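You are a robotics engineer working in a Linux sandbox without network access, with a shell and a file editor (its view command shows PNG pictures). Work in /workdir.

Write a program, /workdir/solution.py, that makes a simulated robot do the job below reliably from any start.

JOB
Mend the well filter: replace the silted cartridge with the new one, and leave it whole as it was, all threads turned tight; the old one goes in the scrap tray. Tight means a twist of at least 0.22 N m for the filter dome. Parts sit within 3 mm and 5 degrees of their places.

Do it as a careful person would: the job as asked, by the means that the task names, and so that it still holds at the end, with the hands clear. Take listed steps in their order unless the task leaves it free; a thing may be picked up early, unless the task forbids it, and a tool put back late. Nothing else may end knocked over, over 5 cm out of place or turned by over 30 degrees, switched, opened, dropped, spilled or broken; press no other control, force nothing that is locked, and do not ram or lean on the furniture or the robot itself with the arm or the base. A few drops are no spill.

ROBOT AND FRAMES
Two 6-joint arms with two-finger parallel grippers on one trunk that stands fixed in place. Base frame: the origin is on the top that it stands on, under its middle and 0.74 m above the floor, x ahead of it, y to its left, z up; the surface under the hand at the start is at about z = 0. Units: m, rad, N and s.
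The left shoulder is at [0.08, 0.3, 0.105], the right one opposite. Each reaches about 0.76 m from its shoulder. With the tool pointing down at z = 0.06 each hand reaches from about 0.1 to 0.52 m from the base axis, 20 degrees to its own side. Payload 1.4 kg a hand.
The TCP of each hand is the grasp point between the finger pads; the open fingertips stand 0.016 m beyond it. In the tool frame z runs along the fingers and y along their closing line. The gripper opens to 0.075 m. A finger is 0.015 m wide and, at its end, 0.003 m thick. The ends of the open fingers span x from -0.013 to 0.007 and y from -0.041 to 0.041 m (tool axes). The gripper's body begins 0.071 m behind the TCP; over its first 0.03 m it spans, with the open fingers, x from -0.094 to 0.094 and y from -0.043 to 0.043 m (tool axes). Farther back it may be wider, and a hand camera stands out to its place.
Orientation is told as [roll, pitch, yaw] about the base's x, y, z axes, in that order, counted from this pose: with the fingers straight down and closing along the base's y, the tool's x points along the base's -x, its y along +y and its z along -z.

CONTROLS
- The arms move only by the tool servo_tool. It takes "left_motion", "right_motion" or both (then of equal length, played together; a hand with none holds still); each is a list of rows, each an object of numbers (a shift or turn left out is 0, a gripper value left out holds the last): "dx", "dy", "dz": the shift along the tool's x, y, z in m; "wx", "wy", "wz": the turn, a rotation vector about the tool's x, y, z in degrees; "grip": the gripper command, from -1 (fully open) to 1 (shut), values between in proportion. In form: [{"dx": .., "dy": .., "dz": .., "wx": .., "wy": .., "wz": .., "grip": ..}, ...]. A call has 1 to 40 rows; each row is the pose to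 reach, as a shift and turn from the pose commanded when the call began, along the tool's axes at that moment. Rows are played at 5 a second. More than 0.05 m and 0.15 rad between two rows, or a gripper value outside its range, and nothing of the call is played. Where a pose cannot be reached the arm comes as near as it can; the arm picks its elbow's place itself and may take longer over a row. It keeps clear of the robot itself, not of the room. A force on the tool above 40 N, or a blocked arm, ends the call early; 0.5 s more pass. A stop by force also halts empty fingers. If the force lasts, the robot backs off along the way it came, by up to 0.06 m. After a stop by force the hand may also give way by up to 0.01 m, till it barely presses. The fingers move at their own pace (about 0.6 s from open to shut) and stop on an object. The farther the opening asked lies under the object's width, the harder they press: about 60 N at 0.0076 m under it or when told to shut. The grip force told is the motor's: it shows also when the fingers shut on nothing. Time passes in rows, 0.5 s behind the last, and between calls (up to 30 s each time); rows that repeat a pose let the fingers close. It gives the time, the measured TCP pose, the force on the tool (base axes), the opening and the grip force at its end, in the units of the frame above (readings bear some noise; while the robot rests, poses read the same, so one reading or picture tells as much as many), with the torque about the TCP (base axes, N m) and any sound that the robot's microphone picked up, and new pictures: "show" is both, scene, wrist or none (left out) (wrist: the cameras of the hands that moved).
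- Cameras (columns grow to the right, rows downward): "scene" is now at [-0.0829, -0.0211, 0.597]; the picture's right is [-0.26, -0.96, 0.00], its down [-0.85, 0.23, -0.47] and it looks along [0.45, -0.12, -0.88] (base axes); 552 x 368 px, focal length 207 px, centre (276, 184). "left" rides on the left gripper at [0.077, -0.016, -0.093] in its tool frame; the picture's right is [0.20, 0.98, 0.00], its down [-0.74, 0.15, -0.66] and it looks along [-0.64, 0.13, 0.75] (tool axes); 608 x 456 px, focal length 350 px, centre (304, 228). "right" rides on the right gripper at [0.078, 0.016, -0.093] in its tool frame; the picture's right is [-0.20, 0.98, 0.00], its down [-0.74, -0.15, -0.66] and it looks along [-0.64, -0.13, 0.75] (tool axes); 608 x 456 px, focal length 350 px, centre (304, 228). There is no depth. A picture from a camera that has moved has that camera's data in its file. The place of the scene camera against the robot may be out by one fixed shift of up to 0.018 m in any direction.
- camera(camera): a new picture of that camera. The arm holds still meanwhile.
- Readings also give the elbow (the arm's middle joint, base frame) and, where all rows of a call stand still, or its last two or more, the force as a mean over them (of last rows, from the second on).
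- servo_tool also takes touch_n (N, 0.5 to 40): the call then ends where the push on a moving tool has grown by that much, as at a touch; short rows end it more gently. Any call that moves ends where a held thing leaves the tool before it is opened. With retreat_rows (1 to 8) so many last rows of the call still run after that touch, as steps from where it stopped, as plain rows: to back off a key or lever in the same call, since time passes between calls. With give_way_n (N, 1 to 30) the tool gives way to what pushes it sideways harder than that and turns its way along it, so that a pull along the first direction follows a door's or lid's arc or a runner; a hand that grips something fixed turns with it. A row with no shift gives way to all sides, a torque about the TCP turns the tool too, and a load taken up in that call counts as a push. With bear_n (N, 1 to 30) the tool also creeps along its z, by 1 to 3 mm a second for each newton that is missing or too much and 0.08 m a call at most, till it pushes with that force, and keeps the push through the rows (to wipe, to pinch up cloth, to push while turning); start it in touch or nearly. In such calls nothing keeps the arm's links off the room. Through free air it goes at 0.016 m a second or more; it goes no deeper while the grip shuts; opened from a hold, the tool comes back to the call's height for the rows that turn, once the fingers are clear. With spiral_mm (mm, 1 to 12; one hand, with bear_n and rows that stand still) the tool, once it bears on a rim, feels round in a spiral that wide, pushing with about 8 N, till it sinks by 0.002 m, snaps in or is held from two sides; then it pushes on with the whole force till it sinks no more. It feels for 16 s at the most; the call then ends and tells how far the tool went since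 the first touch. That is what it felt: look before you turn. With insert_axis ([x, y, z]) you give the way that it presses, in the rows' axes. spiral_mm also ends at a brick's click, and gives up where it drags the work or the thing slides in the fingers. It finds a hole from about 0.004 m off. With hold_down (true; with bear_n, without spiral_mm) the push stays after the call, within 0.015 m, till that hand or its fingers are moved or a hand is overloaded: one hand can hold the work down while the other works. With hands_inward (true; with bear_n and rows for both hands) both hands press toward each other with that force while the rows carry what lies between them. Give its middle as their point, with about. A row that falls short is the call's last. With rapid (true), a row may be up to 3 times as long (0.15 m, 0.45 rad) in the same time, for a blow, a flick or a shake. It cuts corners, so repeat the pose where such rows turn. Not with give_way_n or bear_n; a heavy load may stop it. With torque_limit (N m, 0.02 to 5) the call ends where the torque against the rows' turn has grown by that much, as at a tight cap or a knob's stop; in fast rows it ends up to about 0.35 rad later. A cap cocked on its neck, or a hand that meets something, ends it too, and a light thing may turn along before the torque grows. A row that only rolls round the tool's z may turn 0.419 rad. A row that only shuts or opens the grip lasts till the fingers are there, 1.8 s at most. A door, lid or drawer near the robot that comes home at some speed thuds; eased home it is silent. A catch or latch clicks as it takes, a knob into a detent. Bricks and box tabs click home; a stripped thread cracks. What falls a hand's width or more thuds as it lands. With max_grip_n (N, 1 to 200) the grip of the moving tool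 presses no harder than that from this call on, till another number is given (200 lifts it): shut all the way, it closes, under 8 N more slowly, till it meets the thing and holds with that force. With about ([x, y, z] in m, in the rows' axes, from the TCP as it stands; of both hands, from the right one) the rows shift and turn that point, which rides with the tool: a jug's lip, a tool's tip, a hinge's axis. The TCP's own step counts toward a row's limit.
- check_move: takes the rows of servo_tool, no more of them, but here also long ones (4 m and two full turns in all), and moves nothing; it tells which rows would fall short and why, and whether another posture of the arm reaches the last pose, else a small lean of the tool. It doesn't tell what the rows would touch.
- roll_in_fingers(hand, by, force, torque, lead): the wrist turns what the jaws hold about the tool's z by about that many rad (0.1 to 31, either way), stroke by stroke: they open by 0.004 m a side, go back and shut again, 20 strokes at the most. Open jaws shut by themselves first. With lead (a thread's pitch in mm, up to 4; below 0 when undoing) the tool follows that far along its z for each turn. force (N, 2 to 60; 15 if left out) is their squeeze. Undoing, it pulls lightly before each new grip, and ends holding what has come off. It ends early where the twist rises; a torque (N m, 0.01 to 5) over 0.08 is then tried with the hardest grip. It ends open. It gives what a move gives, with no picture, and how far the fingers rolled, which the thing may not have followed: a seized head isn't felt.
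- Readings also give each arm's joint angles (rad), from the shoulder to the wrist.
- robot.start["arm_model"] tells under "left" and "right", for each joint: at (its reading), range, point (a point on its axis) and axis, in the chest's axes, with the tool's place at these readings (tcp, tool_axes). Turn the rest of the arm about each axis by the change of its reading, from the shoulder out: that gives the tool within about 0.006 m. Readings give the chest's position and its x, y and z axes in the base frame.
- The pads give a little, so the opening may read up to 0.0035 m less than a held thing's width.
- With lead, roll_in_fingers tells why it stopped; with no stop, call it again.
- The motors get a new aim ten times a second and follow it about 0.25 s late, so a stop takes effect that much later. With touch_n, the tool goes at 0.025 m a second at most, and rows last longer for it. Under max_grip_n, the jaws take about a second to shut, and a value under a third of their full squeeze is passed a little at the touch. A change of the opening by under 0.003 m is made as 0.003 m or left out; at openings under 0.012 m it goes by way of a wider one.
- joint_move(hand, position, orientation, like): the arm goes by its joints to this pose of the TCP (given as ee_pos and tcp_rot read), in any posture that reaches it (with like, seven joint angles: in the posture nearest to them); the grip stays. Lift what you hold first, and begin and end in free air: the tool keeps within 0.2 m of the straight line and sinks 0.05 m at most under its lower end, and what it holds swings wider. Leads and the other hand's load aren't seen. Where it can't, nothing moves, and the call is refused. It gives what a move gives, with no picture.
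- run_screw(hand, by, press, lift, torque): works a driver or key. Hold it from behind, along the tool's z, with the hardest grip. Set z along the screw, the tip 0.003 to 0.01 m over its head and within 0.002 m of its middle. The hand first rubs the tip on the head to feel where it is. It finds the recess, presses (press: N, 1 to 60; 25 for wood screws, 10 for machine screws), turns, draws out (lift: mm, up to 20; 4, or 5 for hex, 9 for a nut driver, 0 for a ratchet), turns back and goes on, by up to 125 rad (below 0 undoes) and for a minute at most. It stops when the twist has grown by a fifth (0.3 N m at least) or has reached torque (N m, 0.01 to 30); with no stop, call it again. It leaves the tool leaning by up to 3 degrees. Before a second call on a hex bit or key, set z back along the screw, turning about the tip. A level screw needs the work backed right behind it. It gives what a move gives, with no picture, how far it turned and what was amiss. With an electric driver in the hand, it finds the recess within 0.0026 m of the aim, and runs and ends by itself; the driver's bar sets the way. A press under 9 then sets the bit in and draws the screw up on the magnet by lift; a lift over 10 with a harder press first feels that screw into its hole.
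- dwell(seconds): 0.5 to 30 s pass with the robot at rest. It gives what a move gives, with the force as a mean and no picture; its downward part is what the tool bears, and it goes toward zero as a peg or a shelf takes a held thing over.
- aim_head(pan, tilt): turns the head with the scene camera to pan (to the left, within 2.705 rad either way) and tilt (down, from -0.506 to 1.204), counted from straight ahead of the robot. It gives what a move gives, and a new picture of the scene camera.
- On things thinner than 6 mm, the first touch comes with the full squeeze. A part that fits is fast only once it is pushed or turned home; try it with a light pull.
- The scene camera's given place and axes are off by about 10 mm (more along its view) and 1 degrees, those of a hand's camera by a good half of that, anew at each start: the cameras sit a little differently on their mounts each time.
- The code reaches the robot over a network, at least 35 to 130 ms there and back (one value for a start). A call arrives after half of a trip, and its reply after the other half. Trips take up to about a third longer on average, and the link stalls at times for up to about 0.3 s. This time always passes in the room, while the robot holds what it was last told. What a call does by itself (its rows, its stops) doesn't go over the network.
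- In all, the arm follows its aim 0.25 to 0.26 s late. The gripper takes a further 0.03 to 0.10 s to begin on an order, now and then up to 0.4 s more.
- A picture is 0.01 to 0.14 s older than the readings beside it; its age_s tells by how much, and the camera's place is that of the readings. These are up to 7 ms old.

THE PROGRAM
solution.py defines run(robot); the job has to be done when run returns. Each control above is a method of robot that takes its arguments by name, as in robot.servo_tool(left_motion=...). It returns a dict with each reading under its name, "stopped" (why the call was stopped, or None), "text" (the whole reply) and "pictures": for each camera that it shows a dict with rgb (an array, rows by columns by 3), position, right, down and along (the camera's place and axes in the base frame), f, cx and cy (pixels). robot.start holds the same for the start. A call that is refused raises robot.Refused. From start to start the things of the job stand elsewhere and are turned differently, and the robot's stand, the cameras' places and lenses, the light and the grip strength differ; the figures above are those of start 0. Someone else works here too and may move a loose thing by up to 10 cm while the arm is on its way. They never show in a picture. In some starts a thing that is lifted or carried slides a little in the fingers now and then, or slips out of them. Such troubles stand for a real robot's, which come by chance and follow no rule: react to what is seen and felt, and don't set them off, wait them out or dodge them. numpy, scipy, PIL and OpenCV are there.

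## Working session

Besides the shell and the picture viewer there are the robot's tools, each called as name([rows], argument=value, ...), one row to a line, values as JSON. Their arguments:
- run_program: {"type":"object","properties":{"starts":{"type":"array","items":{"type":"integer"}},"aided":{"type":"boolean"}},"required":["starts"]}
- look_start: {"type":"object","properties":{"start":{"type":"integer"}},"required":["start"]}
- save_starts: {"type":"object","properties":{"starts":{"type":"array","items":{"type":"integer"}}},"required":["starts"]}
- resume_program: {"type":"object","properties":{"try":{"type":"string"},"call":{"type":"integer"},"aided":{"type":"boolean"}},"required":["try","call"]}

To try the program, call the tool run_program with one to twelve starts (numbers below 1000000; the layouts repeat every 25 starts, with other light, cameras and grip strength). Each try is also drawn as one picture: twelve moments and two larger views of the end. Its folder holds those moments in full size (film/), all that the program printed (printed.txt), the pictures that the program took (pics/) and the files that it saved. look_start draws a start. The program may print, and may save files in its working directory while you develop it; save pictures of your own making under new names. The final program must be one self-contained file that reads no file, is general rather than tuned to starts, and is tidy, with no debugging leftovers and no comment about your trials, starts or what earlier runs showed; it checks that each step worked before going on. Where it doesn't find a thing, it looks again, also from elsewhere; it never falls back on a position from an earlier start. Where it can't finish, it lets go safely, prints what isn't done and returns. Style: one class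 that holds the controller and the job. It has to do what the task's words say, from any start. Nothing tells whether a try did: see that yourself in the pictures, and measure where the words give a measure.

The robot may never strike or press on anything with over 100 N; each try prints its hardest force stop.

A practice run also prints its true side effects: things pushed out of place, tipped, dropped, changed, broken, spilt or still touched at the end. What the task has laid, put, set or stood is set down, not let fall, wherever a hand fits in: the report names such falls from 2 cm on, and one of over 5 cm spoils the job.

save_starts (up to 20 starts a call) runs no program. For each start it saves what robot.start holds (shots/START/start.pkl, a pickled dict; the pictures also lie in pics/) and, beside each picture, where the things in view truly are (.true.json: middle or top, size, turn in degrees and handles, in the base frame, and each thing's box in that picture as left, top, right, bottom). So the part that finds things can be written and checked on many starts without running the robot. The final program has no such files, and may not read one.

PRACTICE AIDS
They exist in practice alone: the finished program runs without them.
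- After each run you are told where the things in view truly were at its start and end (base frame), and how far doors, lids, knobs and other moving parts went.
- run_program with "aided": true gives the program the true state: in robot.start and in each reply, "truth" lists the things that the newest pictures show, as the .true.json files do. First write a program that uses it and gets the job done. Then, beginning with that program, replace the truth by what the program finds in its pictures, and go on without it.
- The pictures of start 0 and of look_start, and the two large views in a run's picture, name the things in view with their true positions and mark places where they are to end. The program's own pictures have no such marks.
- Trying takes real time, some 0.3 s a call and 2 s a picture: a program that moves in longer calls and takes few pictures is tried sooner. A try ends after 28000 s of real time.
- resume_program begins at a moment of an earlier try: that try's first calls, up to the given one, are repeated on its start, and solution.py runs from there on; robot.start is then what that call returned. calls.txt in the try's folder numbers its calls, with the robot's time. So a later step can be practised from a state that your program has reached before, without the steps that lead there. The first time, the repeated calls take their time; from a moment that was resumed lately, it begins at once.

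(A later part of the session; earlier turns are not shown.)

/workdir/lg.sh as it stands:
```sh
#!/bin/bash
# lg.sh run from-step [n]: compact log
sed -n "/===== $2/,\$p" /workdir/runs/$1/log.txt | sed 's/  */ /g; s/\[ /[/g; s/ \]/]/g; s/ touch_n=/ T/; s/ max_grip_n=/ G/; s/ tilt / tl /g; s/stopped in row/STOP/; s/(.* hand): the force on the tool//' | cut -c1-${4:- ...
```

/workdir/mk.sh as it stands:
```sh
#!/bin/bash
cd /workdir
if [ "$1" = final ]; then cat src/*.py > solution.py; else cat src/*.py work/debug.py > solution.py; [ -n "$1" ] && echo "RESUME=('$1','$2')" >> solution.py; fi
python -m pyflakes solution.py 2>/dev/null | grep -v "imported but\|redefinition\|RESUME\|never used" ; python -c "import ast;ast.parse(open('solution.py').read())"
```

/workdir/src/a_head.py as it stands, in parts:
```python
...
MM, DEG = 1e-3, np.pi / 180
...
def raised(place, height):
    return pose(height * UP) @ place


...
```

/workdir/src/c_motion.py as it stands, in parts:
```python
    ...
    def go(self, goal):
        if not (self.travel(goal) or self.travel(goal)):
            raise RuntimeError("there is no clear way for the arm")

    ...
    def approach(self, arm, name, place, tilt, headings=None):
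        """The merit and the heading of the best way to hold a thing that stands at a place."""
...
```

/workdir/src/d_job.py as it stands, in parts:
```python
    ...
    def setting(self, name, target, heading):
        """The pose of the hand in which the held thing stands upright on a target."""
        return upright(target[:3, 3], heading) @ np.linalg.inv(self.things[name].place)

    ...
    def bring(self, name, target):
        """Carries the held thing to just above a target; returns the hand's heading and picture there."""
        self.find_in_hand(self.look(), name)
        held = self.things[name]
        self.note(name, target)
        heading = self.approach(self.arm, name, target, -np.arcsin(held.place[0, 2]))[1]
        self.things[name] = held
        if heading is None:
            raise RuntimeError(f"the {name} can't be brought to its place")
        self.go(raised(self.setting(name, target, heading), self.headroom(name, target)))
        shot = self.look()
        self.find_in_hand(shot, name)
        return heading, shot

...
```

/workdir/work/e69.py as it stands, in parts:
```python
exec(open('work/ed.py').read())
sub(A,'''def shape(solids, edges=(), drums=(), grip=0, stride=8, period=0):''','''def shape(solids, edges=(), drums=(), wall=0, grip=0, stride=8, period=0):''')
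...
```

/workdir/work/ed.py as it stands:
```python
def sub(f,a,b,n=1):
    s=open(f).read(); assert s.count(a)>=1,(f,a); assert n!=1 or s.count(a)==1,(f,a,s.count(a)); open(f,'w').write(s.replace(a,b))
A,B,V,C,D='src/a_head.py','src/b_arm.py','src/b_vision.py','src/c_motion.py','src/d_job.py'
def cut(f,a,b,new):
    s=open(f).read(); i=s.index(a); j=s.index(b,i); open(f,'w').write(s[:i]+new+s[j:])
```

```bash
cd /workdir && ./lg.sh 033_start139 survey 900 175 | grep "parking\|search dome\|LET_GO" | head; ls runs | grep "start71\|start46"; for r in $(ls runs | grep "start71\|start46"); do ./lg.sh $r survey 900 190 | grep -B8 -A1 -m1 "left the tool"; done
```

```text
5 search dome scene 0.65 [233. -193. 53.] 0
5 search dome scene 0.67 [249. -187. 53.] 0
5 search dome scene 0.68 [242. -192. 53.] 0
88 parking -> @[183.7 21.9 0.]
114 LET_GO dome @[183.7 21.9 0.] None [445s]
119 search dome hand 0.68 [-69.1 210.7 0.] 69
120 parking -> @[350.5 -347.1 0.]
146 LET_GO screen @[350.5 -347.1 0.] None [528s]
181 LET_GO old cartridge @[491.7 -437.1 4.] tray [615s]
209 LET_GO new cartridge @[252.7 -190.8 28.] filter [679s]
024_start46
027_start71
245 t=381 r n=1 [-30.6 -184.3 49.6] yaw 56 tl 16.1 F [4 4 1] Mz 0.05 w 0.075 
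246 t=382 r n=4 G50 [-30.9 -183.8 49.6] yaw 55 tl 16.1 F [1 1 0] Mz 0.05 w 0.0546 
247 skip screen err[-1.1 -2.4 -0.5] tl 0.0/0
248 t=384 r n=4 [-30.5 -184.3 61.4] yaw 55 tl 15.8 F [0 0 -4] Mz 0.0 w 0.0546 <scre err[-0.8 -3. 0.3] tl 0.4/0>
249 t=386 r n=5 [-31. -184.9 72.2] yaw 55 tl 16.3 F [0 0 -5] Mz 0.02 w 0.0546 <scre err[-1.1 -2.4 0.1] tl 0.2/0>
249 PUT screen @[243.5 115.2 40.] filter [693s]
249 BRING screen @[243.5 115.2 40.] [693s]
250 skip screen err[-1.1 -2.4 0.1] tl 0.2/0
251 t=388 r n=17 [-31.7 -184.5 151.3] yaw 56 tl 16.2 F [-1 0 0] Mz 0.04 w 0.0 <scre err[-19.8 -5.2 101.2] tl 0.1/0> STOP 5 (right hand): the held thing left the tool; the commanded pose is n
251 travel -> False
224 t=396 l n=1 [77.9 320.2 47.7] yaw 21 tl 9.1 F [5 3 0] Mz 0.08 w 0.075 
225 t=398 l n=4 G50 [77.5 320.5 47.4] yaw 21 tl 9.1 F [5 2 2] Mz 0.09 w 0.0551 
226 t=399 l n=3 [81.1 321.2 56.7] yaw 21 tl 9.8 F [1 -1 -4] Mz 0.08 w 0.0551 <scre err[1.1 -1.9 0.9] tl 0.7/1>
227 t=400 l n=3 [78. 320. 63.6] yaw 21 tl 9.4 F [-1 -1 -3] Mz 0.04 w 0.0551 <scre err[1. -1.1 0.7] tl 0.3/0>
228 t=401 l n=3 [77. 320.4 71.1] yaw 21 tl 9.0 F [0 0 -4] Mz 0.05 w 0.0551 <scre err[0.9 -0.8 0.1] tl 0.2/0>
228 INSERT screen @[234.2 78.8 40.] [717s]
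228 BRING screen @[234.2 78.8 40.] [717s]
229 inhand screen 0.25 slid [-1.4 0.5 1.3] -2.0 was err[0.9 -0.8 0.1] tl 0.2/0 now err[2.9 0.5 -0.9] tl 1.8/0
230 t=405 l n=23 [75.1 318.7 154.2] yaw 21 tl 9.0 F [0 -1 0] Mz 0.01 w 0.0 <scre err[88.8 -60.5 107.2] tl 1.9/90> STOP 5 (left hand): the held thing left the tool; the commanded pose is now 
230 FREE_HAND [727s]
```

```bash
cd /workdir && python - <<'E'
exec(open('work/ed.py').read())
cut(D,'        heading = self.approach(self.arm, name, target, -np.arcsin','        self.go(raised(self.setting(','''        tilts = np.array([0, 3, -3]) * DEG - np.arcsin(held.place[0, 2])
        headings = (self.approach(self.arm, name, target, tilt)[1] for tilt in tilts)
        heading = next((each for each in headings if each is not None), None)
        self.things[name] = held
        if heading is None:
            raise RuntimeError(f"the {name} can't be brought to its place")
''')
E
./mk.sh
```

```text
(no output)
```

run_program(starts=[134,136,137,143,144,145,150,154,160,163,171,190], aided=true)

```text
start 134: the program ran to its end; ended at 222 s after 116 calls; force stops 7, the hardest at 58 N; side effects: none; picture: runs/034_start134/film.png
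truly, at the start (base frame, m): new cartridge middle [0.445, -0.256, 0.035], turned 63.0 degrees; wire screen middle [0.247, -0.177, 0.071], turned -45.0 degrees; filter dome middle [0.247, -0.177, 0.102], turned -45.0 degrees; scrap tray middle [0.537, -0.438, 0.018], turned -45.0 degrees; leaflet middle [0.534, -0.073, 0.133], turned -58.0 degrees
truly, at the end (base frame, m): new cartridge middle [0.445, -0.256, 0.035], turned 63.0 degrees; wire screen middle [0.247, -0.177, 0.071], turned -45.0 degrees; filter dome middle [0.247, -0.177, 0.111], turned 30.0 degrees; scrap top [0.537, -0.438, 0.004], turned -45.0 degrees; scrap tray middle [0.537, -0.438, 0.018], turned -45.0 degrees; leaflet middle [0.534, -0.073, 0.133], turned -58.0 degrees
Trying again, because there is no clear way for the arm.
Stopped, because there is no clear way for the arm. Not done: set the dome aside, set the screen aside, scrap the old cartridge, fit the new cartridge, refit the screen, refit the dome, tighten the dome
calls 116 real 370

start 136: the program ran to its end; ended at 606 s after 338 calls; force stops 0; side effects: none; picture: runs/034_start136/film.png
truly, at the start (base frame, m): new cartridge middle [0.35, -0.326, 0.035], turned 155.0 degrees; wire screen middle [0.247, -0.177, 0.071], turned -45.0 degrees; filter dome middle [0.247, -0.177, 0.102], turned -45.0 degrees; scrap top [0.537, -0.438, 0.004], turned -45.0 degrees; scrap tray middle [0.537, -0.438, 0.018], turned -45.0 degrees; leaflet middle [0.54, -0.011, 0.133], turned -43.0 degrees
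truly, at the end (base frame, m): wire screen middle [0.248, -0.178, 0.071], turned 6.0 degrees; filter dome middle [0.247, -0.177, 0.102], turned 30.0 degrees; silted cartridge middle [0.484, -0.417, 0.039], turned -91.0 degrees; scrap tray middle [0.537, -0.438, 0.018], turned -45.0 degrees; leaflet middle [0.54, -0.011, 0.133], turned -43.0 degrees
calls 338 real 954

start 137: the program ran to its end; ended at 638 s after 338 calls; force stops 0; side effects: none; picture: runs/034_start137/film.png
truly, at the start (base frame, m): new cartridge middle [0.414, -0.323, 0.035], turned 115.0 degrees; wire screen middle [0.247, -0.177, 0.071], turned -45.0 degrees; filter dome middle [0.247, -0.177, 0.102], turned -45.0 degrees; scrap top [0.537, -0.438, 0.004], turned -45.0 degrees; scrap tray middle [0.537, -0.438, 0.018], turned -45.0 degrees; leaflet middle [0.607, -0.177, 0.133], turned -58.0 degrees
truly, at the end (base frame, m): wire screen middle [0.249, -0.177, 0.071], turned -44.0 degrees; filter dome middle [0.247, -0.177, 0.102], turned 31.0 degrees; silted cartridge middle [0.493, -0.421, 0.039], turned -89.0 degrees; leaflet middle [0.607, -0.177, 0.133], turned -58.0 degrees; scrap tray middle [0.537, -0.438, 0.018], turned -45.0 degrees
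calls 338 real 977

start 143: the program ran to its end; ended at 611 s after 341 calls; force stops 0; side effects: none; picture: runs/034_start143/film.png
truly, at the start (base frame, m): new cartridge middle [0.497, -0.208, 0.035], turned 24.0 degrees; wire screen middle [0.247, -0.177, 0.071], turned -45.0 degrees; filter dome middle [0.247, -0.177, 0.102], turned -45.0 degrees; scrap top [0.537, -0.438, 0.004], turned -45.0 degrees; scrap tray middle [0.537, -0.438, 0.018], turned -45.0 degrees; leaflet middle [0.522, 0.022, 0.133], turned -37.0 degrees
truly, at the end (base frame, m): wire screen middle [0.249, -0.175, 0.071], turned -46.0 degrees; filter dome middle [0.247, -0.177, 0.102], turned 35.0 degrees; silted cartridge middle [0.49, -0.421, 0.039], turned -95.0 degrees; scrap tray middle [0.537, -0.438, 0.018], turned -45.0 degrees; leaflet middle [0.522, 0.022, 0.133], turned -37.0 degrees
calls 341 real 998

start 144: the program ran to its end; ended at 624 s after 347 calls; force stops 0; side effects: none; picture: runs/034_start144/film.png
truly, at the start (base frame, m): new cartridge middle [0.377, -0.293, 0.035], turned 62.0 degrees; wire screen middle [0.247, -0.177, 0.071], turned -45.0 degrees; filter dome middle [0.247, -0.177, 0.102], turned -45.0 degrees; scrap tray middle [0.537, -0.438, 0.018], turned -45.0 degrees; leaflet middle [0.544, -0.06, 0.133], turned -47.0 degrees
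truly, at the end (base frame, m): wire screen middle [0.247, -0.176, 0.071], turned -45.0 degrees; filter dome middle [0.247, -0.177, 0.102], turned 33.0 degrees; silted cartridge middle [0.492, -0.42, 0.039], turned -45.0 degrees; scrap tray middle [0.537, -0.438, 0.018], turned -45.0 degrees; leaflet middle [0.544, -0.06, 0.133], turned -47.0 degrees
calls 347 real 1022

start 145: the program ran to its end; ended at 646 s after 360 calls; force stops 0; side effects: none; picture: runs/034_start145/film.png
truly, at the start (base frame, m): new cartridge middle [0.382, -0.275, 0.035], turned 130.0 degrees; wire screen middle [0.247, -0.177, 0.071], turned -45.0 degrees; filter dome middle [0.247, -0.177, 0.102], turned -45.0 degrees; scrap tray middle [0.537, -0.438, 0.018], turned -45.0 degrees; leaflet middle [0.519, 0.043, 0.133], turned -45.0 degrees
truly, at the end (base frame, m): wire screen middle [0.249, -0.175, 0.07], turned -44.0 degrees; filter dome middle [0.247, -0.177, 0.102], turned 33.0 degrees; silted cartridge middle [0.49, -0.419, 0.039], turned -90.0 degrees; scrap tray middle [0.537, -0.438, 0.018], turned -45.0 degrees; leaflet middle [0.519, 0.043, 0.133], turned -45.0 degrees
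calls 360 real 1053

start 150: the program ran to its end; ended at 647 s after 354 calls; force stops 0; side effects: none; picture: runs/034_start150/film.png
truly, at the start (base frame, m): new cartridge middle [0.073, -0.091, 0.035], turned -170.0 degrees; wire screen middle [0.25, 0.1, 0.071], turned -90.0 degrees; filter dome middle [0.25, 0.1, 0.102], turned -90.0 degrees; scrap top [0.27, -0.29, 0.004], turned -90.0 degrees; scrap tray middle [0.27, -0.29, 0.018], turned -90.0 degrees; leaflet middle [0.568, 0.021, 0.133], turned -106.0 degrees; seal grease box middle [0.665, -0.64, 0.028], turned -75.0 degrees
truly, at the end (base frame, m): wire screen middle [0.25, 0.098, 0.071], turned -91.0 degrees; filter dome middle [0.25, 0.1, 0.102], turned -48.0 degrees; silted cartridge middle [0.269, -0.289, 0.039], turned -124.0 degrees; scrap top [0.27, -0.29, 0.004], turned -90.0 degrees; scrap tray middle [0.27, -0.29, 0.018], turned -90.0 degrees; leaflet middle [0.568, 0.021, 0.133], turned -106.0 degrees
calls 354 real 1046

start 154: the program ran to its end; ended at 626 s after 323 calls; force stops 0; side effects: none; picture: runs/034_start154/film.png
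truly, at the start (base frame, m): new cartridge middle [0.334, 0.124, 0.035], turned 77.0 degrees; wire screen middle [0.212, 0.212, 0.071], turned 45.0 degrees; filter dome middle [0.212, 0.212, 0.102], turned 45.0 degrees; scrap top [0.474, 0.502, 0.004], turned 45.0 degrees; scrap tray middle [0.474, 0.502, 0.018], turned 45.0 degrees
truly, at the end (base frame, m): wire screen middle [0.214, 0.212, 0.071], turned 36.0 degrees; filter dome middle [0.212, 0.212, 0.102], turned 164.0 degrees; silted cartridge middle [0.439, 0.48, 0.039], turned 49.0 degrees; scrap tray middle [0.474, 0.502, 0.018], turned 45.0 degrees; leaflet middle [-0.015, 0.505, 0.133], turned 48.0 degrees
calls 323 real 1028

start 160: the program ran to its end; ended at 220 s after 113 calls; force stops 5, the hardest at 56 N; side effects: none; picture: runs/034_start160/film.png
truly, at the start (base frame, m): new cartridge middle [0.386, -0.152, 0.035], turned -138.0 degrees; wire screen middle [0.283, -0.212, 0.071], turned -45.0 degrees; filter dome middle [0.283, -0.212, 0.102], turned -40.0 degrees; scrap top [0.429, -0.431, 0.004], turned -54.0 degrees; scrap tray middle [0.429, -0.431, 0.018], turned -54.0 degrees; leaflet middle [0.555, -0.002, 0.133], turned -45.0 degrees
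truly, at the end (base frame, m): new cartridge middle [0.386, -0.152, 0.035], turned -138.0 degrees; wire screen middle [0.283, -0.213, 0.071], turned -42.0 degrees; sealing bung middle [0.189, -0.107, 0.018], turned 161.0 degrees; filter dome middle [0.211, 0.0, 0.049], turned 62.0 degrees; silted cartridge middle [0.283, -0.213, 0.063], turned -44.0 degrees; scrap top [0.429, -0.431, 0.004], turned -54.0 degrees; scrap tray middle [0.429, -0.431, 0.018], turned -54.0 degrees; leaflet middle [0.555, -0.002, 0.133], turned -45.0 degrees
Trying again, because there is no clear way for the arm.
Stopped, because there is no clear way for the arm. Not done: set the dome aside, set the screen aside, scrap the old cartridge, fit the new cartridge, refit the screen, refit the dome, tighten the dome
calls 113 real 358

start 163: the program ran to its end; ended at 587 s after 331 calls; force stops 0; side effects: none; picture: runs/034_start163/film.png
truly, at the start (base frame, m): new cartridge middle [0.438, -0.327, 0.035], turned 163.0 degrees; wire screen middle [0.283, -0.212, 0.071], turned -45.0 degrees; filter dome middle [0.283, -0.212, 0.102], turned -39.0 degrees; leaflet middle [0.475, -0.101, 0.133], turned -50.0 degrees; scrap tray middle [0.573, -0.474, 0.018], turned -45.0 degrees
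truly, at the end (base frame, m): wire screen middle [0.284, -0.211, 0.071], turned -46.0 degrees; filter dome middle [0.283, -0.212, 0.102], turned 18.0 degrees; silted cartridge middle [0.527, -0.456, 0.039], turned -85.0 degrees; leaflet middle [0.475, -0.101, 0.133], turned -50.0 degrees; scrap tray middle [0.573, -0.474, 0.018], turned -45.0 degrees
calls 331 real 947

start 171: the program ran to its end; ended at 661 s after 351 calls; force stops 0; side effects: none; picture: runs/034_start171/film.png
truly, at the start (base frame, m): new cartridge middle [0.124, -0.012, 0.035], turned 46.0 degrees; wire screen middle [0.25, 0.1, 0.071], turned -90.0 degrees; filter dome middle [0.25, 0.1, 0.102], turned -90.0 degrees; scrap top [0.27, -0.29, 0.004], turned -90.0 degrees; scrap tray middle [0.27, -0.29, 0.018], turned -90.0 degrees; leaflet middle [0.536, 0.077, 0.133], turned -85.0 degrees; seal grease box middle [0.665, -0.64, 0.028], turned -75.0 degrees
truly, at the end (base frame, m): wire screen middle [0.25, 0.1, 0.071], turned -113.0 degrees; filter dome middle [0.25, 0.1, 0.102], turned -46.0 degrees; silted cartridge middle [0.269, -0.29, 0.039], turned -104.0 degrees; scrap top [0.27, -0.29, 0.004], turned -90.0 degrees; scrap tray middle [0.27, -0.29, 0.018], turned -90.0 degrees; leaflet middle [0.536, 0.077, 0.133], turned -85.0 degrees
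calls 351 real 984

start 190: the program ran to its end; ended at 262 s after 139 calls; force stops 0; side effects: none; picture: runs/034_start190/film.png
truly, at the start (base frame, m): new cartridge middle [0.319, 0.386, 0.035], turned 40.0 degrees; wire screen middle [0.389, 0.318, 0.071], turned -135.0 degrees; sealing bung middle [0.389, 0.318, 0.106], turned -135.0 degrees; filter dome middle [0.389, 0.318, 0.102], turned -135.0 degrees; silted cartridge middle [0.389, 0.318, 0.063], turned -135.0 degrees; scrap top [0.214, 0.1, 0.004], turned 126.0 degrees; scrap tray middle [0.214, 0.1, 0.018], turned 126.0 degrees; leaflet middle [0.569, 0.02, 0.133], turned -148.0 degrees; seal grease box middle [0.159, -0.499, 0.028], turned -120.0 degrees
truly, at the end (base frame, m): new cartridge middle [0.319, 0.386, 0.035], turned 40.0 degrees; wire screen middle [0.391, 0.317, 0.071], turned -135.0 degrees; sealing bung middle [0.39, 0.318, 0.106], turned -135.0 degrees; filter dome middle [0.462, 0.191, 0.049], turned -13.0 degrees; silted cartridge middle [0.389, 0.318, 0.063], turned -135.0 degrees; scrap top [0.214, 0.1, 0.004], turned 126.0 degrees; seal grease box middle [0.159, -0.499, 0.028], turned -120.0 degrees; leaflet middle [0.569, 0.02, 0.133], turned -148.0 degrees; scrap tray middle [0.214, 0.1, 0.018], turned 126.0 degrees
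Trying again, because there is no room to set the screen down.
Trying again, because there is no room to set the screen down.
Trying again, because there is no room to set the screen down.
Trying again, because there is no room to set the screen down.
Stopped, because there is no room to set the screen down. Not done: set the screen aside, scrap the old cartridge, fit the new cartridge, refit the screen, refit the dome, tighten the dome
calls 139 real 374
```

```bash
cd /workdir && wc -l src/*.py && cat src/d_job.py
```

```text
  261 src/a_head.py
  150 src/b_arm.py
  277 src/b_vision.py
  248 src/c_motion.py
  443 src/d_job.py
 1379 total

    # ------------------------------------------------------------ finding things

    def look(self):
        side = self.arm.side
        return self.develop(self.robot.camera(camera=side)["pictures"][side], self.arm)

    def overlook(self, pan=0.0):
        reply = self.call("aim_head", pan=float(self.gaze[0] + pan), tilt=float(self.gaze[1]))
        self.overviews.append(self.develop(reply["pictures"]["scene"]))
        return self.overviews[-1]

    def lookouts(self):
        """Pictures of the bench from one place after another."""
        yield self.overlook()
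        toward = self.bearing(self.arm, self.pivot)
        for heading in (0, toward + 40 * DEG, toward - 40 * DEG, toward):
            if self.travel(self.hovering(self.arm, heading, 0.22)):
                yield self.look()
                yield self.overlook()
        for pan in (-0.6, 0.6):
            yield self.overlook(pan)

    def pick_out(self, shot, name, centre=(0.3, 0, 0), extent=0.8):
        """Searches a picture for a thing that stands on the bench, and records it if it is clearly there."""
        yaws = [yaw_of(self.where(name))] if name == "dome" else None
        place, score = self.search(shot, name, centre, extent, yaws)
        if score > CLEARLY[name]:
            self.note(name, place)
        return score > CLEARLY[name]

    def find(self, *names):
        for shot in self.lookouts():
            names = [name for name in names if not self.pick_out(shot, name)]
            if not names:
                return
        raise RuntimeError(f"the {names[0]} is nowhere to be seen")

    def find_leaflet(self, shots):
        """Records the leaflet, which faces the robot and stands in the arms' way, from the clearest picture."""
        finds = [self.search(shot, "leaflet", (0.3, 0, 0), 0.8) for shot in shots]
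        for place, score in sorted(finds, key=lambda found: found[1]):
            if score > CLEARLY["leaflet"] and np.linalg.inv(place)[1, 3] < -0.16:
                self.note("leaflet", place)

    def find_filter(self, shots):
        """Records the filter, which its blue dome gives away, from the clearest picture."""
        domes = [self.search(shot, "dome", (0.3, 0, SEATS["dome"]), 0.7)[0] for shot in shots]
        finds = [self.search(shot, "filter", dome[:3, 3] * [1, 1, 0], 0.02) for shot, dome in zip(shots, domes)]
        place, score = max(finds, key=lambda found: found[1])
        if score < CLEARLY["filter"]:
            raise RuntimeError("the filter is nowhere to be seen")
        self.pivot = place[:3, 3]
        self.note("filter", place)
        self.note("dome", pose(SEATS["dome"] * UP), "filter")

    def calibrate(self):
        """Learns the working arm's errors from pictures of the filter and of its own fingers."""
        arm, good = self.arm, 0
        for swing, tilt, back, height in VIEWS:
            heading = self.bearing(arm, self.pivot) + swing * DEG
            if not self.travel(hand_pose(self.pivot + height * UP - back * direction(heading), heading, tilt * DEG)):
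                continue
            shot = self.look()
            if not good:
                self.fit(shot, {"finger": FIXED}, ["finger"])
                place, score = self.search(shot, "filter", self.pivot, 0.08, [yaw_of(self.where("filter"))])
                if score < 0.15:
                    continue
                arm.errors[9:12] -= place[:3, 3] - self.pivot
            good += self.fit(shot, {"filter": FIXED, **{name: SEATED for name in self.stack("filter")}}, ["filter"])
        if good < 3:
            raise RuntimeError("the hand's camera doesn't make out the filter")
        arm.calibrated = True

    def measure(self, shot, name, spread):
        """Fits a thing, what rests on it and the filter; tells whether it is seen, a screen with its bung."""
        spreads = {name: spread, **{other: SEATED for other in self.stack(name)}, "filter": FIXED}
        return self.fit(shot, spreads, [name, "bung"] if name == "screen" else [name])

    def spot(self, name):
        """Measures with the hand's camera where a thing stands; tells whether it is there."""
        shot, thing = self.look(), self.things[name]
        if thing.on is None and not self.pick_out(shot, name, thing.place[:3, 3] * [1, 1, 0], 0.15):
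            return False
        if not self.measure(shot, name, LOOSE if thing.on is None else SEATED):
            self.things[name] = thing
            return False
        if name == "dome":
            self.things[name].place = self.things[name].place @ pose(turn=self.rib_turn(shot) * UP)
            self.measure(shot, name, TURNING)
        return True

    def examine(self, name):
        """Like spot, but looks again from either side before it gives a thing up."""
        views = [turned(raised(self.tool(), 0.01), swing * UP, self.where(name)[:3, 3]) for swing in (0.5, -0.5)]
        return self.spot(name) or any(self.travel(view) and self.spot(name) for view in views)

    # ------------------------------------------------------------ where things go

    def seat(self, name):
        return raised(self.where("filter"), THREAD_START if name == "dome" else SEATS[name])

    def parking(self, name):
        """A bare place near the filter for a part that has come off."""
        shot, spare = self.overlook(), "new cartridge"
        if name != spare and self.things[spare].on is None:
            self.pick_out(shot, spare, self.where(spare)[:3, 3], 0.15)
        spots = apply(self.where("filter"), grid(span(0.36, 0.02), span(0.14, 0.02), [0]))
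        room = np.min([distance(SHAPES[other], apply(np.linalg.inv(self.where(other)), spots + 0.01 * UP))
                       - (0.03 if other != "filter" else 0) for other in self.things
                       if self.things[other].on is None and other != name], 0)
        radii = norm((spots - self.arm.points[0])[:, :2])
        merits = room.clip(max=0.085) - 0.12 * norm(spots - self.pivot) - 0.2 * abs(radii - 0.27)
        usable = (room > 0.045) & (radii > 0.2) & (radii < 0.46) & (norm(spots) > 0.13)
        for ease in (8 * MM, 0):
            for spot in spots[usable][np.argsort(-merits[usable])]:
                if self.bare(spot) and self.approach(self.arm, name, upright(spot), 20 * DEG)[0] > ease:
                    return upright(spot)
        raise RuntimeError(f"there is no room to set the {name} down")

    def tray_floor(self):
        """The place on the tray's floor, well inside its walls, that is easiest to reach."""
        spots = apply(self.where("tray"), grid(span(0.045, 0.005), span(0.02, 0.005), [4 * MM]))
        radii = np.min([norm(spots - arm.points[0]) for arm in self.arms], 0)
        costs = abs(radii - radii.clip(0.21, 0.42)) + 0.3 * norm(spots - spots.mean(0))
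        return upright(spots[costs.argmin()])

    def viewpoint(self, point):
        """A pose of the hand from which its camera has the bench round a point in view."""
        away = norm((point - self.arm.points[0])[:2])
        radius = np.clip(away - 0.1, 0.14, 0.4)
        tilt = max(np.arctan2(away - radius, 0.14) - 27 * DEG, -4 * DEG)
        return self.hovering(self.arm, self.bearing(self.arm, point), radius, 0.14, tilt)

    def scrap_place(self):
        """Measures the tray; returns where the old cartridge is to stand, or None if it has fallen in already."""
        for _ in range(3):
            self.use(self.plan("old cartridge", self.tray_floor())[0])
            self.go(self.viewpoint(self.where("tray")[:3, 3]))
            if self.examine("tray"):
                fallen_in = self.root("old cartridge") != "filter" and self.not_red(self.look()) > 0.1
                return None if fallen_in else self.tray_floor()
            self.find("tray")
        raise RuntimeError("the tray can't be made out")

    # ------------------------------------------------------------ taking and setting down

    def standoff(self, name, place, heading, tilt):
        """A pose of the hand above and behind a thing's place, from which its camera sees that place."""
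        point = apply(place, SHAPES[name].grip[None])[0] - 0.03 * direction(heading)
        return hand_pose(point + (0.045 if name == "dome" else 0.06) * UP, heading, tilt)

    def grasp(self, name, goal):
        """Lowers the open hand round a thing and shuts it; tells whether the thing is held."""
        if self.sink(goal, 0.02) or norm(gap(self.tool(), goal)[0]) < 5 * MM:
            self.settle(goal, tolerance=1.2 * MM)
            self.squeeze(SQUEEZE[name])
            if self.holds(name):
                place = self.where(name)
                place = place @ pose(turn=(yaw_of(self.tool()) - yaw_of(place)) * UP)
                self.note(name, np.linalg.inv(self.tool()) @ place, "hand")
                return True
            self.squeeze(0)
        return False

    def take(self, name, target):
        """Grasps a thing in a way that suits its target, and lifts it clear."""
        for _ in range(6):
            arm, tilt, heading = self.plan(name, target)
            self.use(arm)
            before = self.where(name)
            self.go(self.standoff(name, before, heading, tilt))
            if not self.examine(name):
                self.find(name)
                continue
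            place = self.where(name)
            turn = wrap(yaw_of(place) - heading, np.pi) if name == "dome" else 0
            if norm(gap(before, place)[0]) > 0.02 or abs(turn) > 15 * DEG:
                continue
            goal = hand_pose(apply(place, SHAPES[name].grip[None])[0], heading + turn, tilt)
            self.glide(raised(goal, 0.04))
            if self.grasp(name, goal):
                self.slide(raised(self.tool(), self.headroom(name, place)), 0.012)
                return
            self.glide(raised(goal, 0.045))
        raise RuntimeError(f"the {name} couldn't be grasped")

    def setting(self, name, target, heading):
        """The pose of the hand in which the held thing stands upright on a target."""
        return upright(target[:3, 3], heading) @ np.linalg.inv(self.things[name].place)

    def height(self, name, target):
        return self.where(name)[2, 3] - target[2, 3]

    def bring(self, name, target):
        """Carries the held thing to just above a target; returns the hand's heading and picture there."""
        self.find_in_hand(self.look(), name)
        held = self.things[name]
        self.note(name, target)
        tilts = np.array([0, 3, -3]) * DEG - np.arcsin(held.place[0, 2])
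        headings = (self.approach(self.arm, name, target, tilt)[1] for tilt in tilts)
        heading = next((each for each in headings if each is not None), None)
        self.things[name] = held
        if heading is None:
            raise RuntimeError(f"the {name} can't be brought to its place")
        self.go(raised(self.setting(name, target, heading), self.headroom(name, target)))
        shot = self.look()
        self.find_in_hand(shot, name)
        return heading, shot

    def lower(self, name, target, heading):
        """Lowers the held thing toward a target till something bears it."""
        goal = self.setting(name, target, heading)
        self.settle(raised(goal, self.headroom(name, target) - 5 * MM), self.things[name].place[:3, 3])
        if self.sink(goal, 0.012):
            self.bear(5)

    def let_go(self, name, target, on=None):
        """Opens the hand, draws it back and sees that the thing stands on its target."""
        self.set_on(name, upright(target[:3, 3], yaw_of(self.where(name))), on)
        self.squeeze(0)
        self.slide(raised(self.tool(), 0.04), 0.02)
        self.glide(pose(0.02 * UP - 0.03 * direction(yaw_of(self.tool()))) @ self.tool(), lean=25 * DEG)
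        if not self.examine(name) or (on == "filter" and norm(gap(self.where(name), target)[0]) > 3.5 * MM):
            raise RuntimeError(f"the {name} isn't where it was set down")

    def park(self, name, target):
        """Sets the held thing down on the bench or in the tray."""
        heading, shot = self.bring(name, target)
        on = "tray" if self.stands_in("tray", target) else None
        if on:
            self.fit(shot, {"tray": LOOSE}, [])
            if self.not_red(shot) > 0.08:
                raise RuntimeError("the tray isn't where it was")
        self.lower(name, target, heading)
        if self.height(name, target) > 0.02:
            self.slide(raised(self.tool(), 0.02))
            raise RuntimeError(f"something lies where the {name} was to stand")
        self.let_go(name, target, on)

    def insert(self, name, target):
        """Sets the held part into its seat; where it catches on a rim, it feels round for the way in."""
        heading = self.bring(name, target)[0]
        for _ in range(3):
            self.lower(name, target, heading)
            if self.height(name, target) > 2.5 * MM:
                self.bear(spiral_mm=7)
            if self.height(name, target) < 2.5 * MM:
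                return self.let_go(name, target, "filter")
            self.slide(raised(self.tool(), self.headroom(name, target) - self.height(name, target)), 0.012)
            self.find_in_hand(self.look(), name)
        raise RuntimeError(f"the {name} doesn't go into its seat")

    def move(self, name, put, destination):
        """Takes a thing to its destination, by way of the bench if one grip won't do; a mishap begins it anew."""
        for tries_left in range(4, -1, -1):
            try:
                target = destination()
                if target is None:
                    return
                if not self.grips(name, target):
                    halfway = self.parking(name)
                    self.take(name, halfway)
                    self.park(name, halfway)
                self.take(name, target)
                return put(name, target)
            except RuntimeError as trouble:
                if not tries_left:
                    raise
                print(f"Trying again, because {trouble}.")
            self.free_hand()

    def free_hand(self):
        """Sets down what the hand still holds, and draws it back."""
        name = self.load()
        if name:
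            self.park(name, self.parking(name))
        else:
            self.squeeze(0)
            self.glide(raised(self.tool(), np.clip(0.2 - self.tool()[2, 3], 0, 0.03)), lean=25 * DEG)

    # ------------------------------------------------------------ the thread

    def rib_pose(self, heading, rise=0.0):
        return hand_pose(self.pivot + (self.where("dome")[2, 3] + SHAPES["dome"].grip[2] + rise) * UP, heading, 0)

    def stroke_start(self, yaw, sense):
        """Of the hand's two headings for a rib at this yaw, the one within the wrist's half turn."""
        middle = self.bearing(self.arm, self.pivot) - sense * 15 * DEG
        return middle + wrap(yaw - middle, np.pi)

    def roll_to(self, heading, rise):
        """Turns the hand about the filter's axis, a little above the rib's place."""
        bearing = self.bearing(self.arm, self.pivot)
        now = bearing + wrap(yaw_of(self.tool()) - bearing)
        headings = np.linspace(now, heading, int(abs(heading - now) / 0.12) + 2)
        self.follow([self.rib_pose(each, rise) for each in headings])

    def grip_rib(self, sense):
        """Grips the dome's rib at the start of a stroke; returns the hand's heading."""
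        for _ in range(3):
            heading = self.stroke_start(yaw_of(self.where("dome")), sense)
            self.roll_to(heading, 10 * MM)
            if self.spot("dome"):
                heading += wrap(yaw_of(self.where("dome")) - heading, np.pi)
                self.settle(self.rib_pose(heading), tolerance=1.2 * MM)
                self.squeeze(SQUEEZE["dome"])
                if self.holds("dome"):
                    return heading
                self.leave_rib()
        raise RuntimeError("the dome's rib couldn't be gripped")

    def leave_rib(self):
        self.squeeze(0)
        self.glide(raised(self.tool(), 10 * MM))

    def twist(self, heading, angle, step=0.12, pull=0.0, **options):
        """Turns the gripped dome along its thread; returns how far it went."""
        start, shares = self.where("dome")[2, 3], np.linspace(0, angle, int(abs(angle) / step) + 2)[1:]
        rises = np.clip(start + shares * LEAD, SEATS["dome"], THREAD_START) - start + pull
        self.follow([self.rib_pose(heading + share, rise) for share, rise in zip(shares, rises)], **options)
        angle = angle / 2 + wrap(yaw_of(self.tool()) - heading - angle / 2)
        height = np.clip(start + angle * LEAD, SEATS["dome"], THREAD_START)
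        self.set_on("dome", upright(self.pivot + height * UP, heading + angle), "filter")
        return angle

    def comes_off(self):
        """Tries the gripped dome with a light pull."""
        start = self.tool()
        self.glide(raised(start, 6 * MM), 2 * MM)
        rise = self.tool()[2, 3] - start[2, 3]
        self.glide(start, 2 * MM)
        return rise > 3.5 * MM

    def screw_off(self, engaged):
        """Undoes the dome, which is on its thread by this angle, till it comes off."""
        bearing = self.bearing(self.arm, self.pivot)
        for stroke in range(20):
            heading = self.grip_rib(1)
            nearly = bearing - heading > engaged + 0.3
            angle = max(bearing - heading, 0.1) if nearly else bearing + np.pi / 2 - heading
            engaged -= self.twist(heading, angle, pull=1.5 * MM, **({"torque_limit": 0.6} if stroke > 1 else {}))
            free = (nearly or self.reply["stopped"]) and self.comes_off()
            self.leave_rib()
            if free:
                return
        raise RuntimeError("the dome doesn't come off its thread")

    def screw_on(self):
        """Turns the dome down its thread till it binds; tells whether it is home and tight there."""
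        bearing = self.bearing(self.arm, self.pivot)
        for _ in range(20):
            heading, bound = self.grip_rib(-1), False
            heading += self.twist(heading, bearing - np.pi / 2 - heading, pull=-1.5 * MM, torque_limit=0.25)
            if self.reply["stopped"]:
                while not bound and heading > bearing - 105 * DEG:
                    heading += self.twist(heading, -3 * DEG, 1 * DEG)
                    home = self.where("dome")[2, 3] < SEATS["dome"] + 2.5 * MM
                    bound = self.reply[self.arm.side + "_moment"][2] > (TIGHT if home else TIGHT / 2)
            self.leave_rib()
            if bound:
                return home
        return False

    # ------------------------------------------------------------ the job

    def survey_the_bench(self):
        for self.arm in self.arms:
            self.glide(self.hovering(self.arm), lean=25 * DEG)
            self.arm.rest = self.arm.q
        shots = [self.overlook(pan) for pan in (-0.6, 0.6, 0)]
        self.find_leaflet(shots)
        self.find_filter(shots)
        self.arm = self.nearest_arm()
        self.calibrate()
        self.find("tray", "new cartridge")

    def unscrew_the_dome(self):
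        self.go(self.rib_pose(self.bearing(self.arm, self.pivot), 0.03))
        self.spot("dome")
        self.screw_off(THREAD_ANGLE)

    def set_the_dome_aside(self):
        self.move("dome", self.park, lambda: self.parking("dome"))

    def set_the_screen_aside(self):
        self.set_on("screen", self.seat("screen"), "filter")
        self.note("bung", pose(SEATS["bung"] * UP), "screen")
        self.move("screen", self.park, lambda: self.parking("screen"))

    def scrap_the_old_cartridge(self):
        self.set_on("old cartridge", self.seat("old cartridge"), "filter")
        self.move("old cartridge", self.park, self.scrap_place)

    def fit_the_new_cartridge(self):
        self.move("new cartridge", self.insert, lambda: self.seat("new cartridge"))

    def refit_the_screen(self):
        self.move("screen", self.insert, lambda: self.seat("screen"))

    def refit_the_dome(self):
        self.move("dome", self.insert, lambda: self.seat("dome"))

    def tighten_the_dome(self):
        self.use(self.nearest_arm())
        self.go(self.rib_pose(self.bearing(self.arm, self.pivot), 0.02))
        for attempt in range(3):
            if attempt:
                self.screw_off(0)
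            if self.screw_on():
                return
        raise RuntimeError("the dome doesn't come home tight")

    def work(self):
        steps = [self.survey_the_bench, self.unscrew_the_dome, self.set_the_dome_aside, self.set_the_screen_aside,
                 self.scrap_the_old_cartridge, self.fit_the_new_cartridge, self.refit_the_screen,
                 self.refit_the_dome, self.tighten_the_dome]
        try:
            while steps:
                steps[0]()
                steps.pop(0)
        except (RuntimeError, self.robot.Refused) as trouble:
            print(f"Stopped, because {trouble}. Not done:", ", ".join(s.__name__.replace("_", " ") for s in steps))
        self.withdraw()

    def withdraw(self):
        """Ends with the hand empty and clear; a load with no place to go is set down where it is."""
        with suppress(RuntimeError, self.robot.Refused):
            self.free_hand()
        with suppress(RuntimeError, self.robot.Refused):
            name = self.load()
            if name:
                while self.bear(15) > 0.02:
                    pass
                self.set_on(name, self.where(name))
                self.free_hand()
            rests = [self.hovering(self.arm, heading * DEG) for heading in (0, 40, -40)]
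            any(self.travel(rest) for rest in rests if norm((rest[:3, 3] - self.pivot)[:2]) > 0.1)


def run(robot):
    FilterService(robot).work()
```

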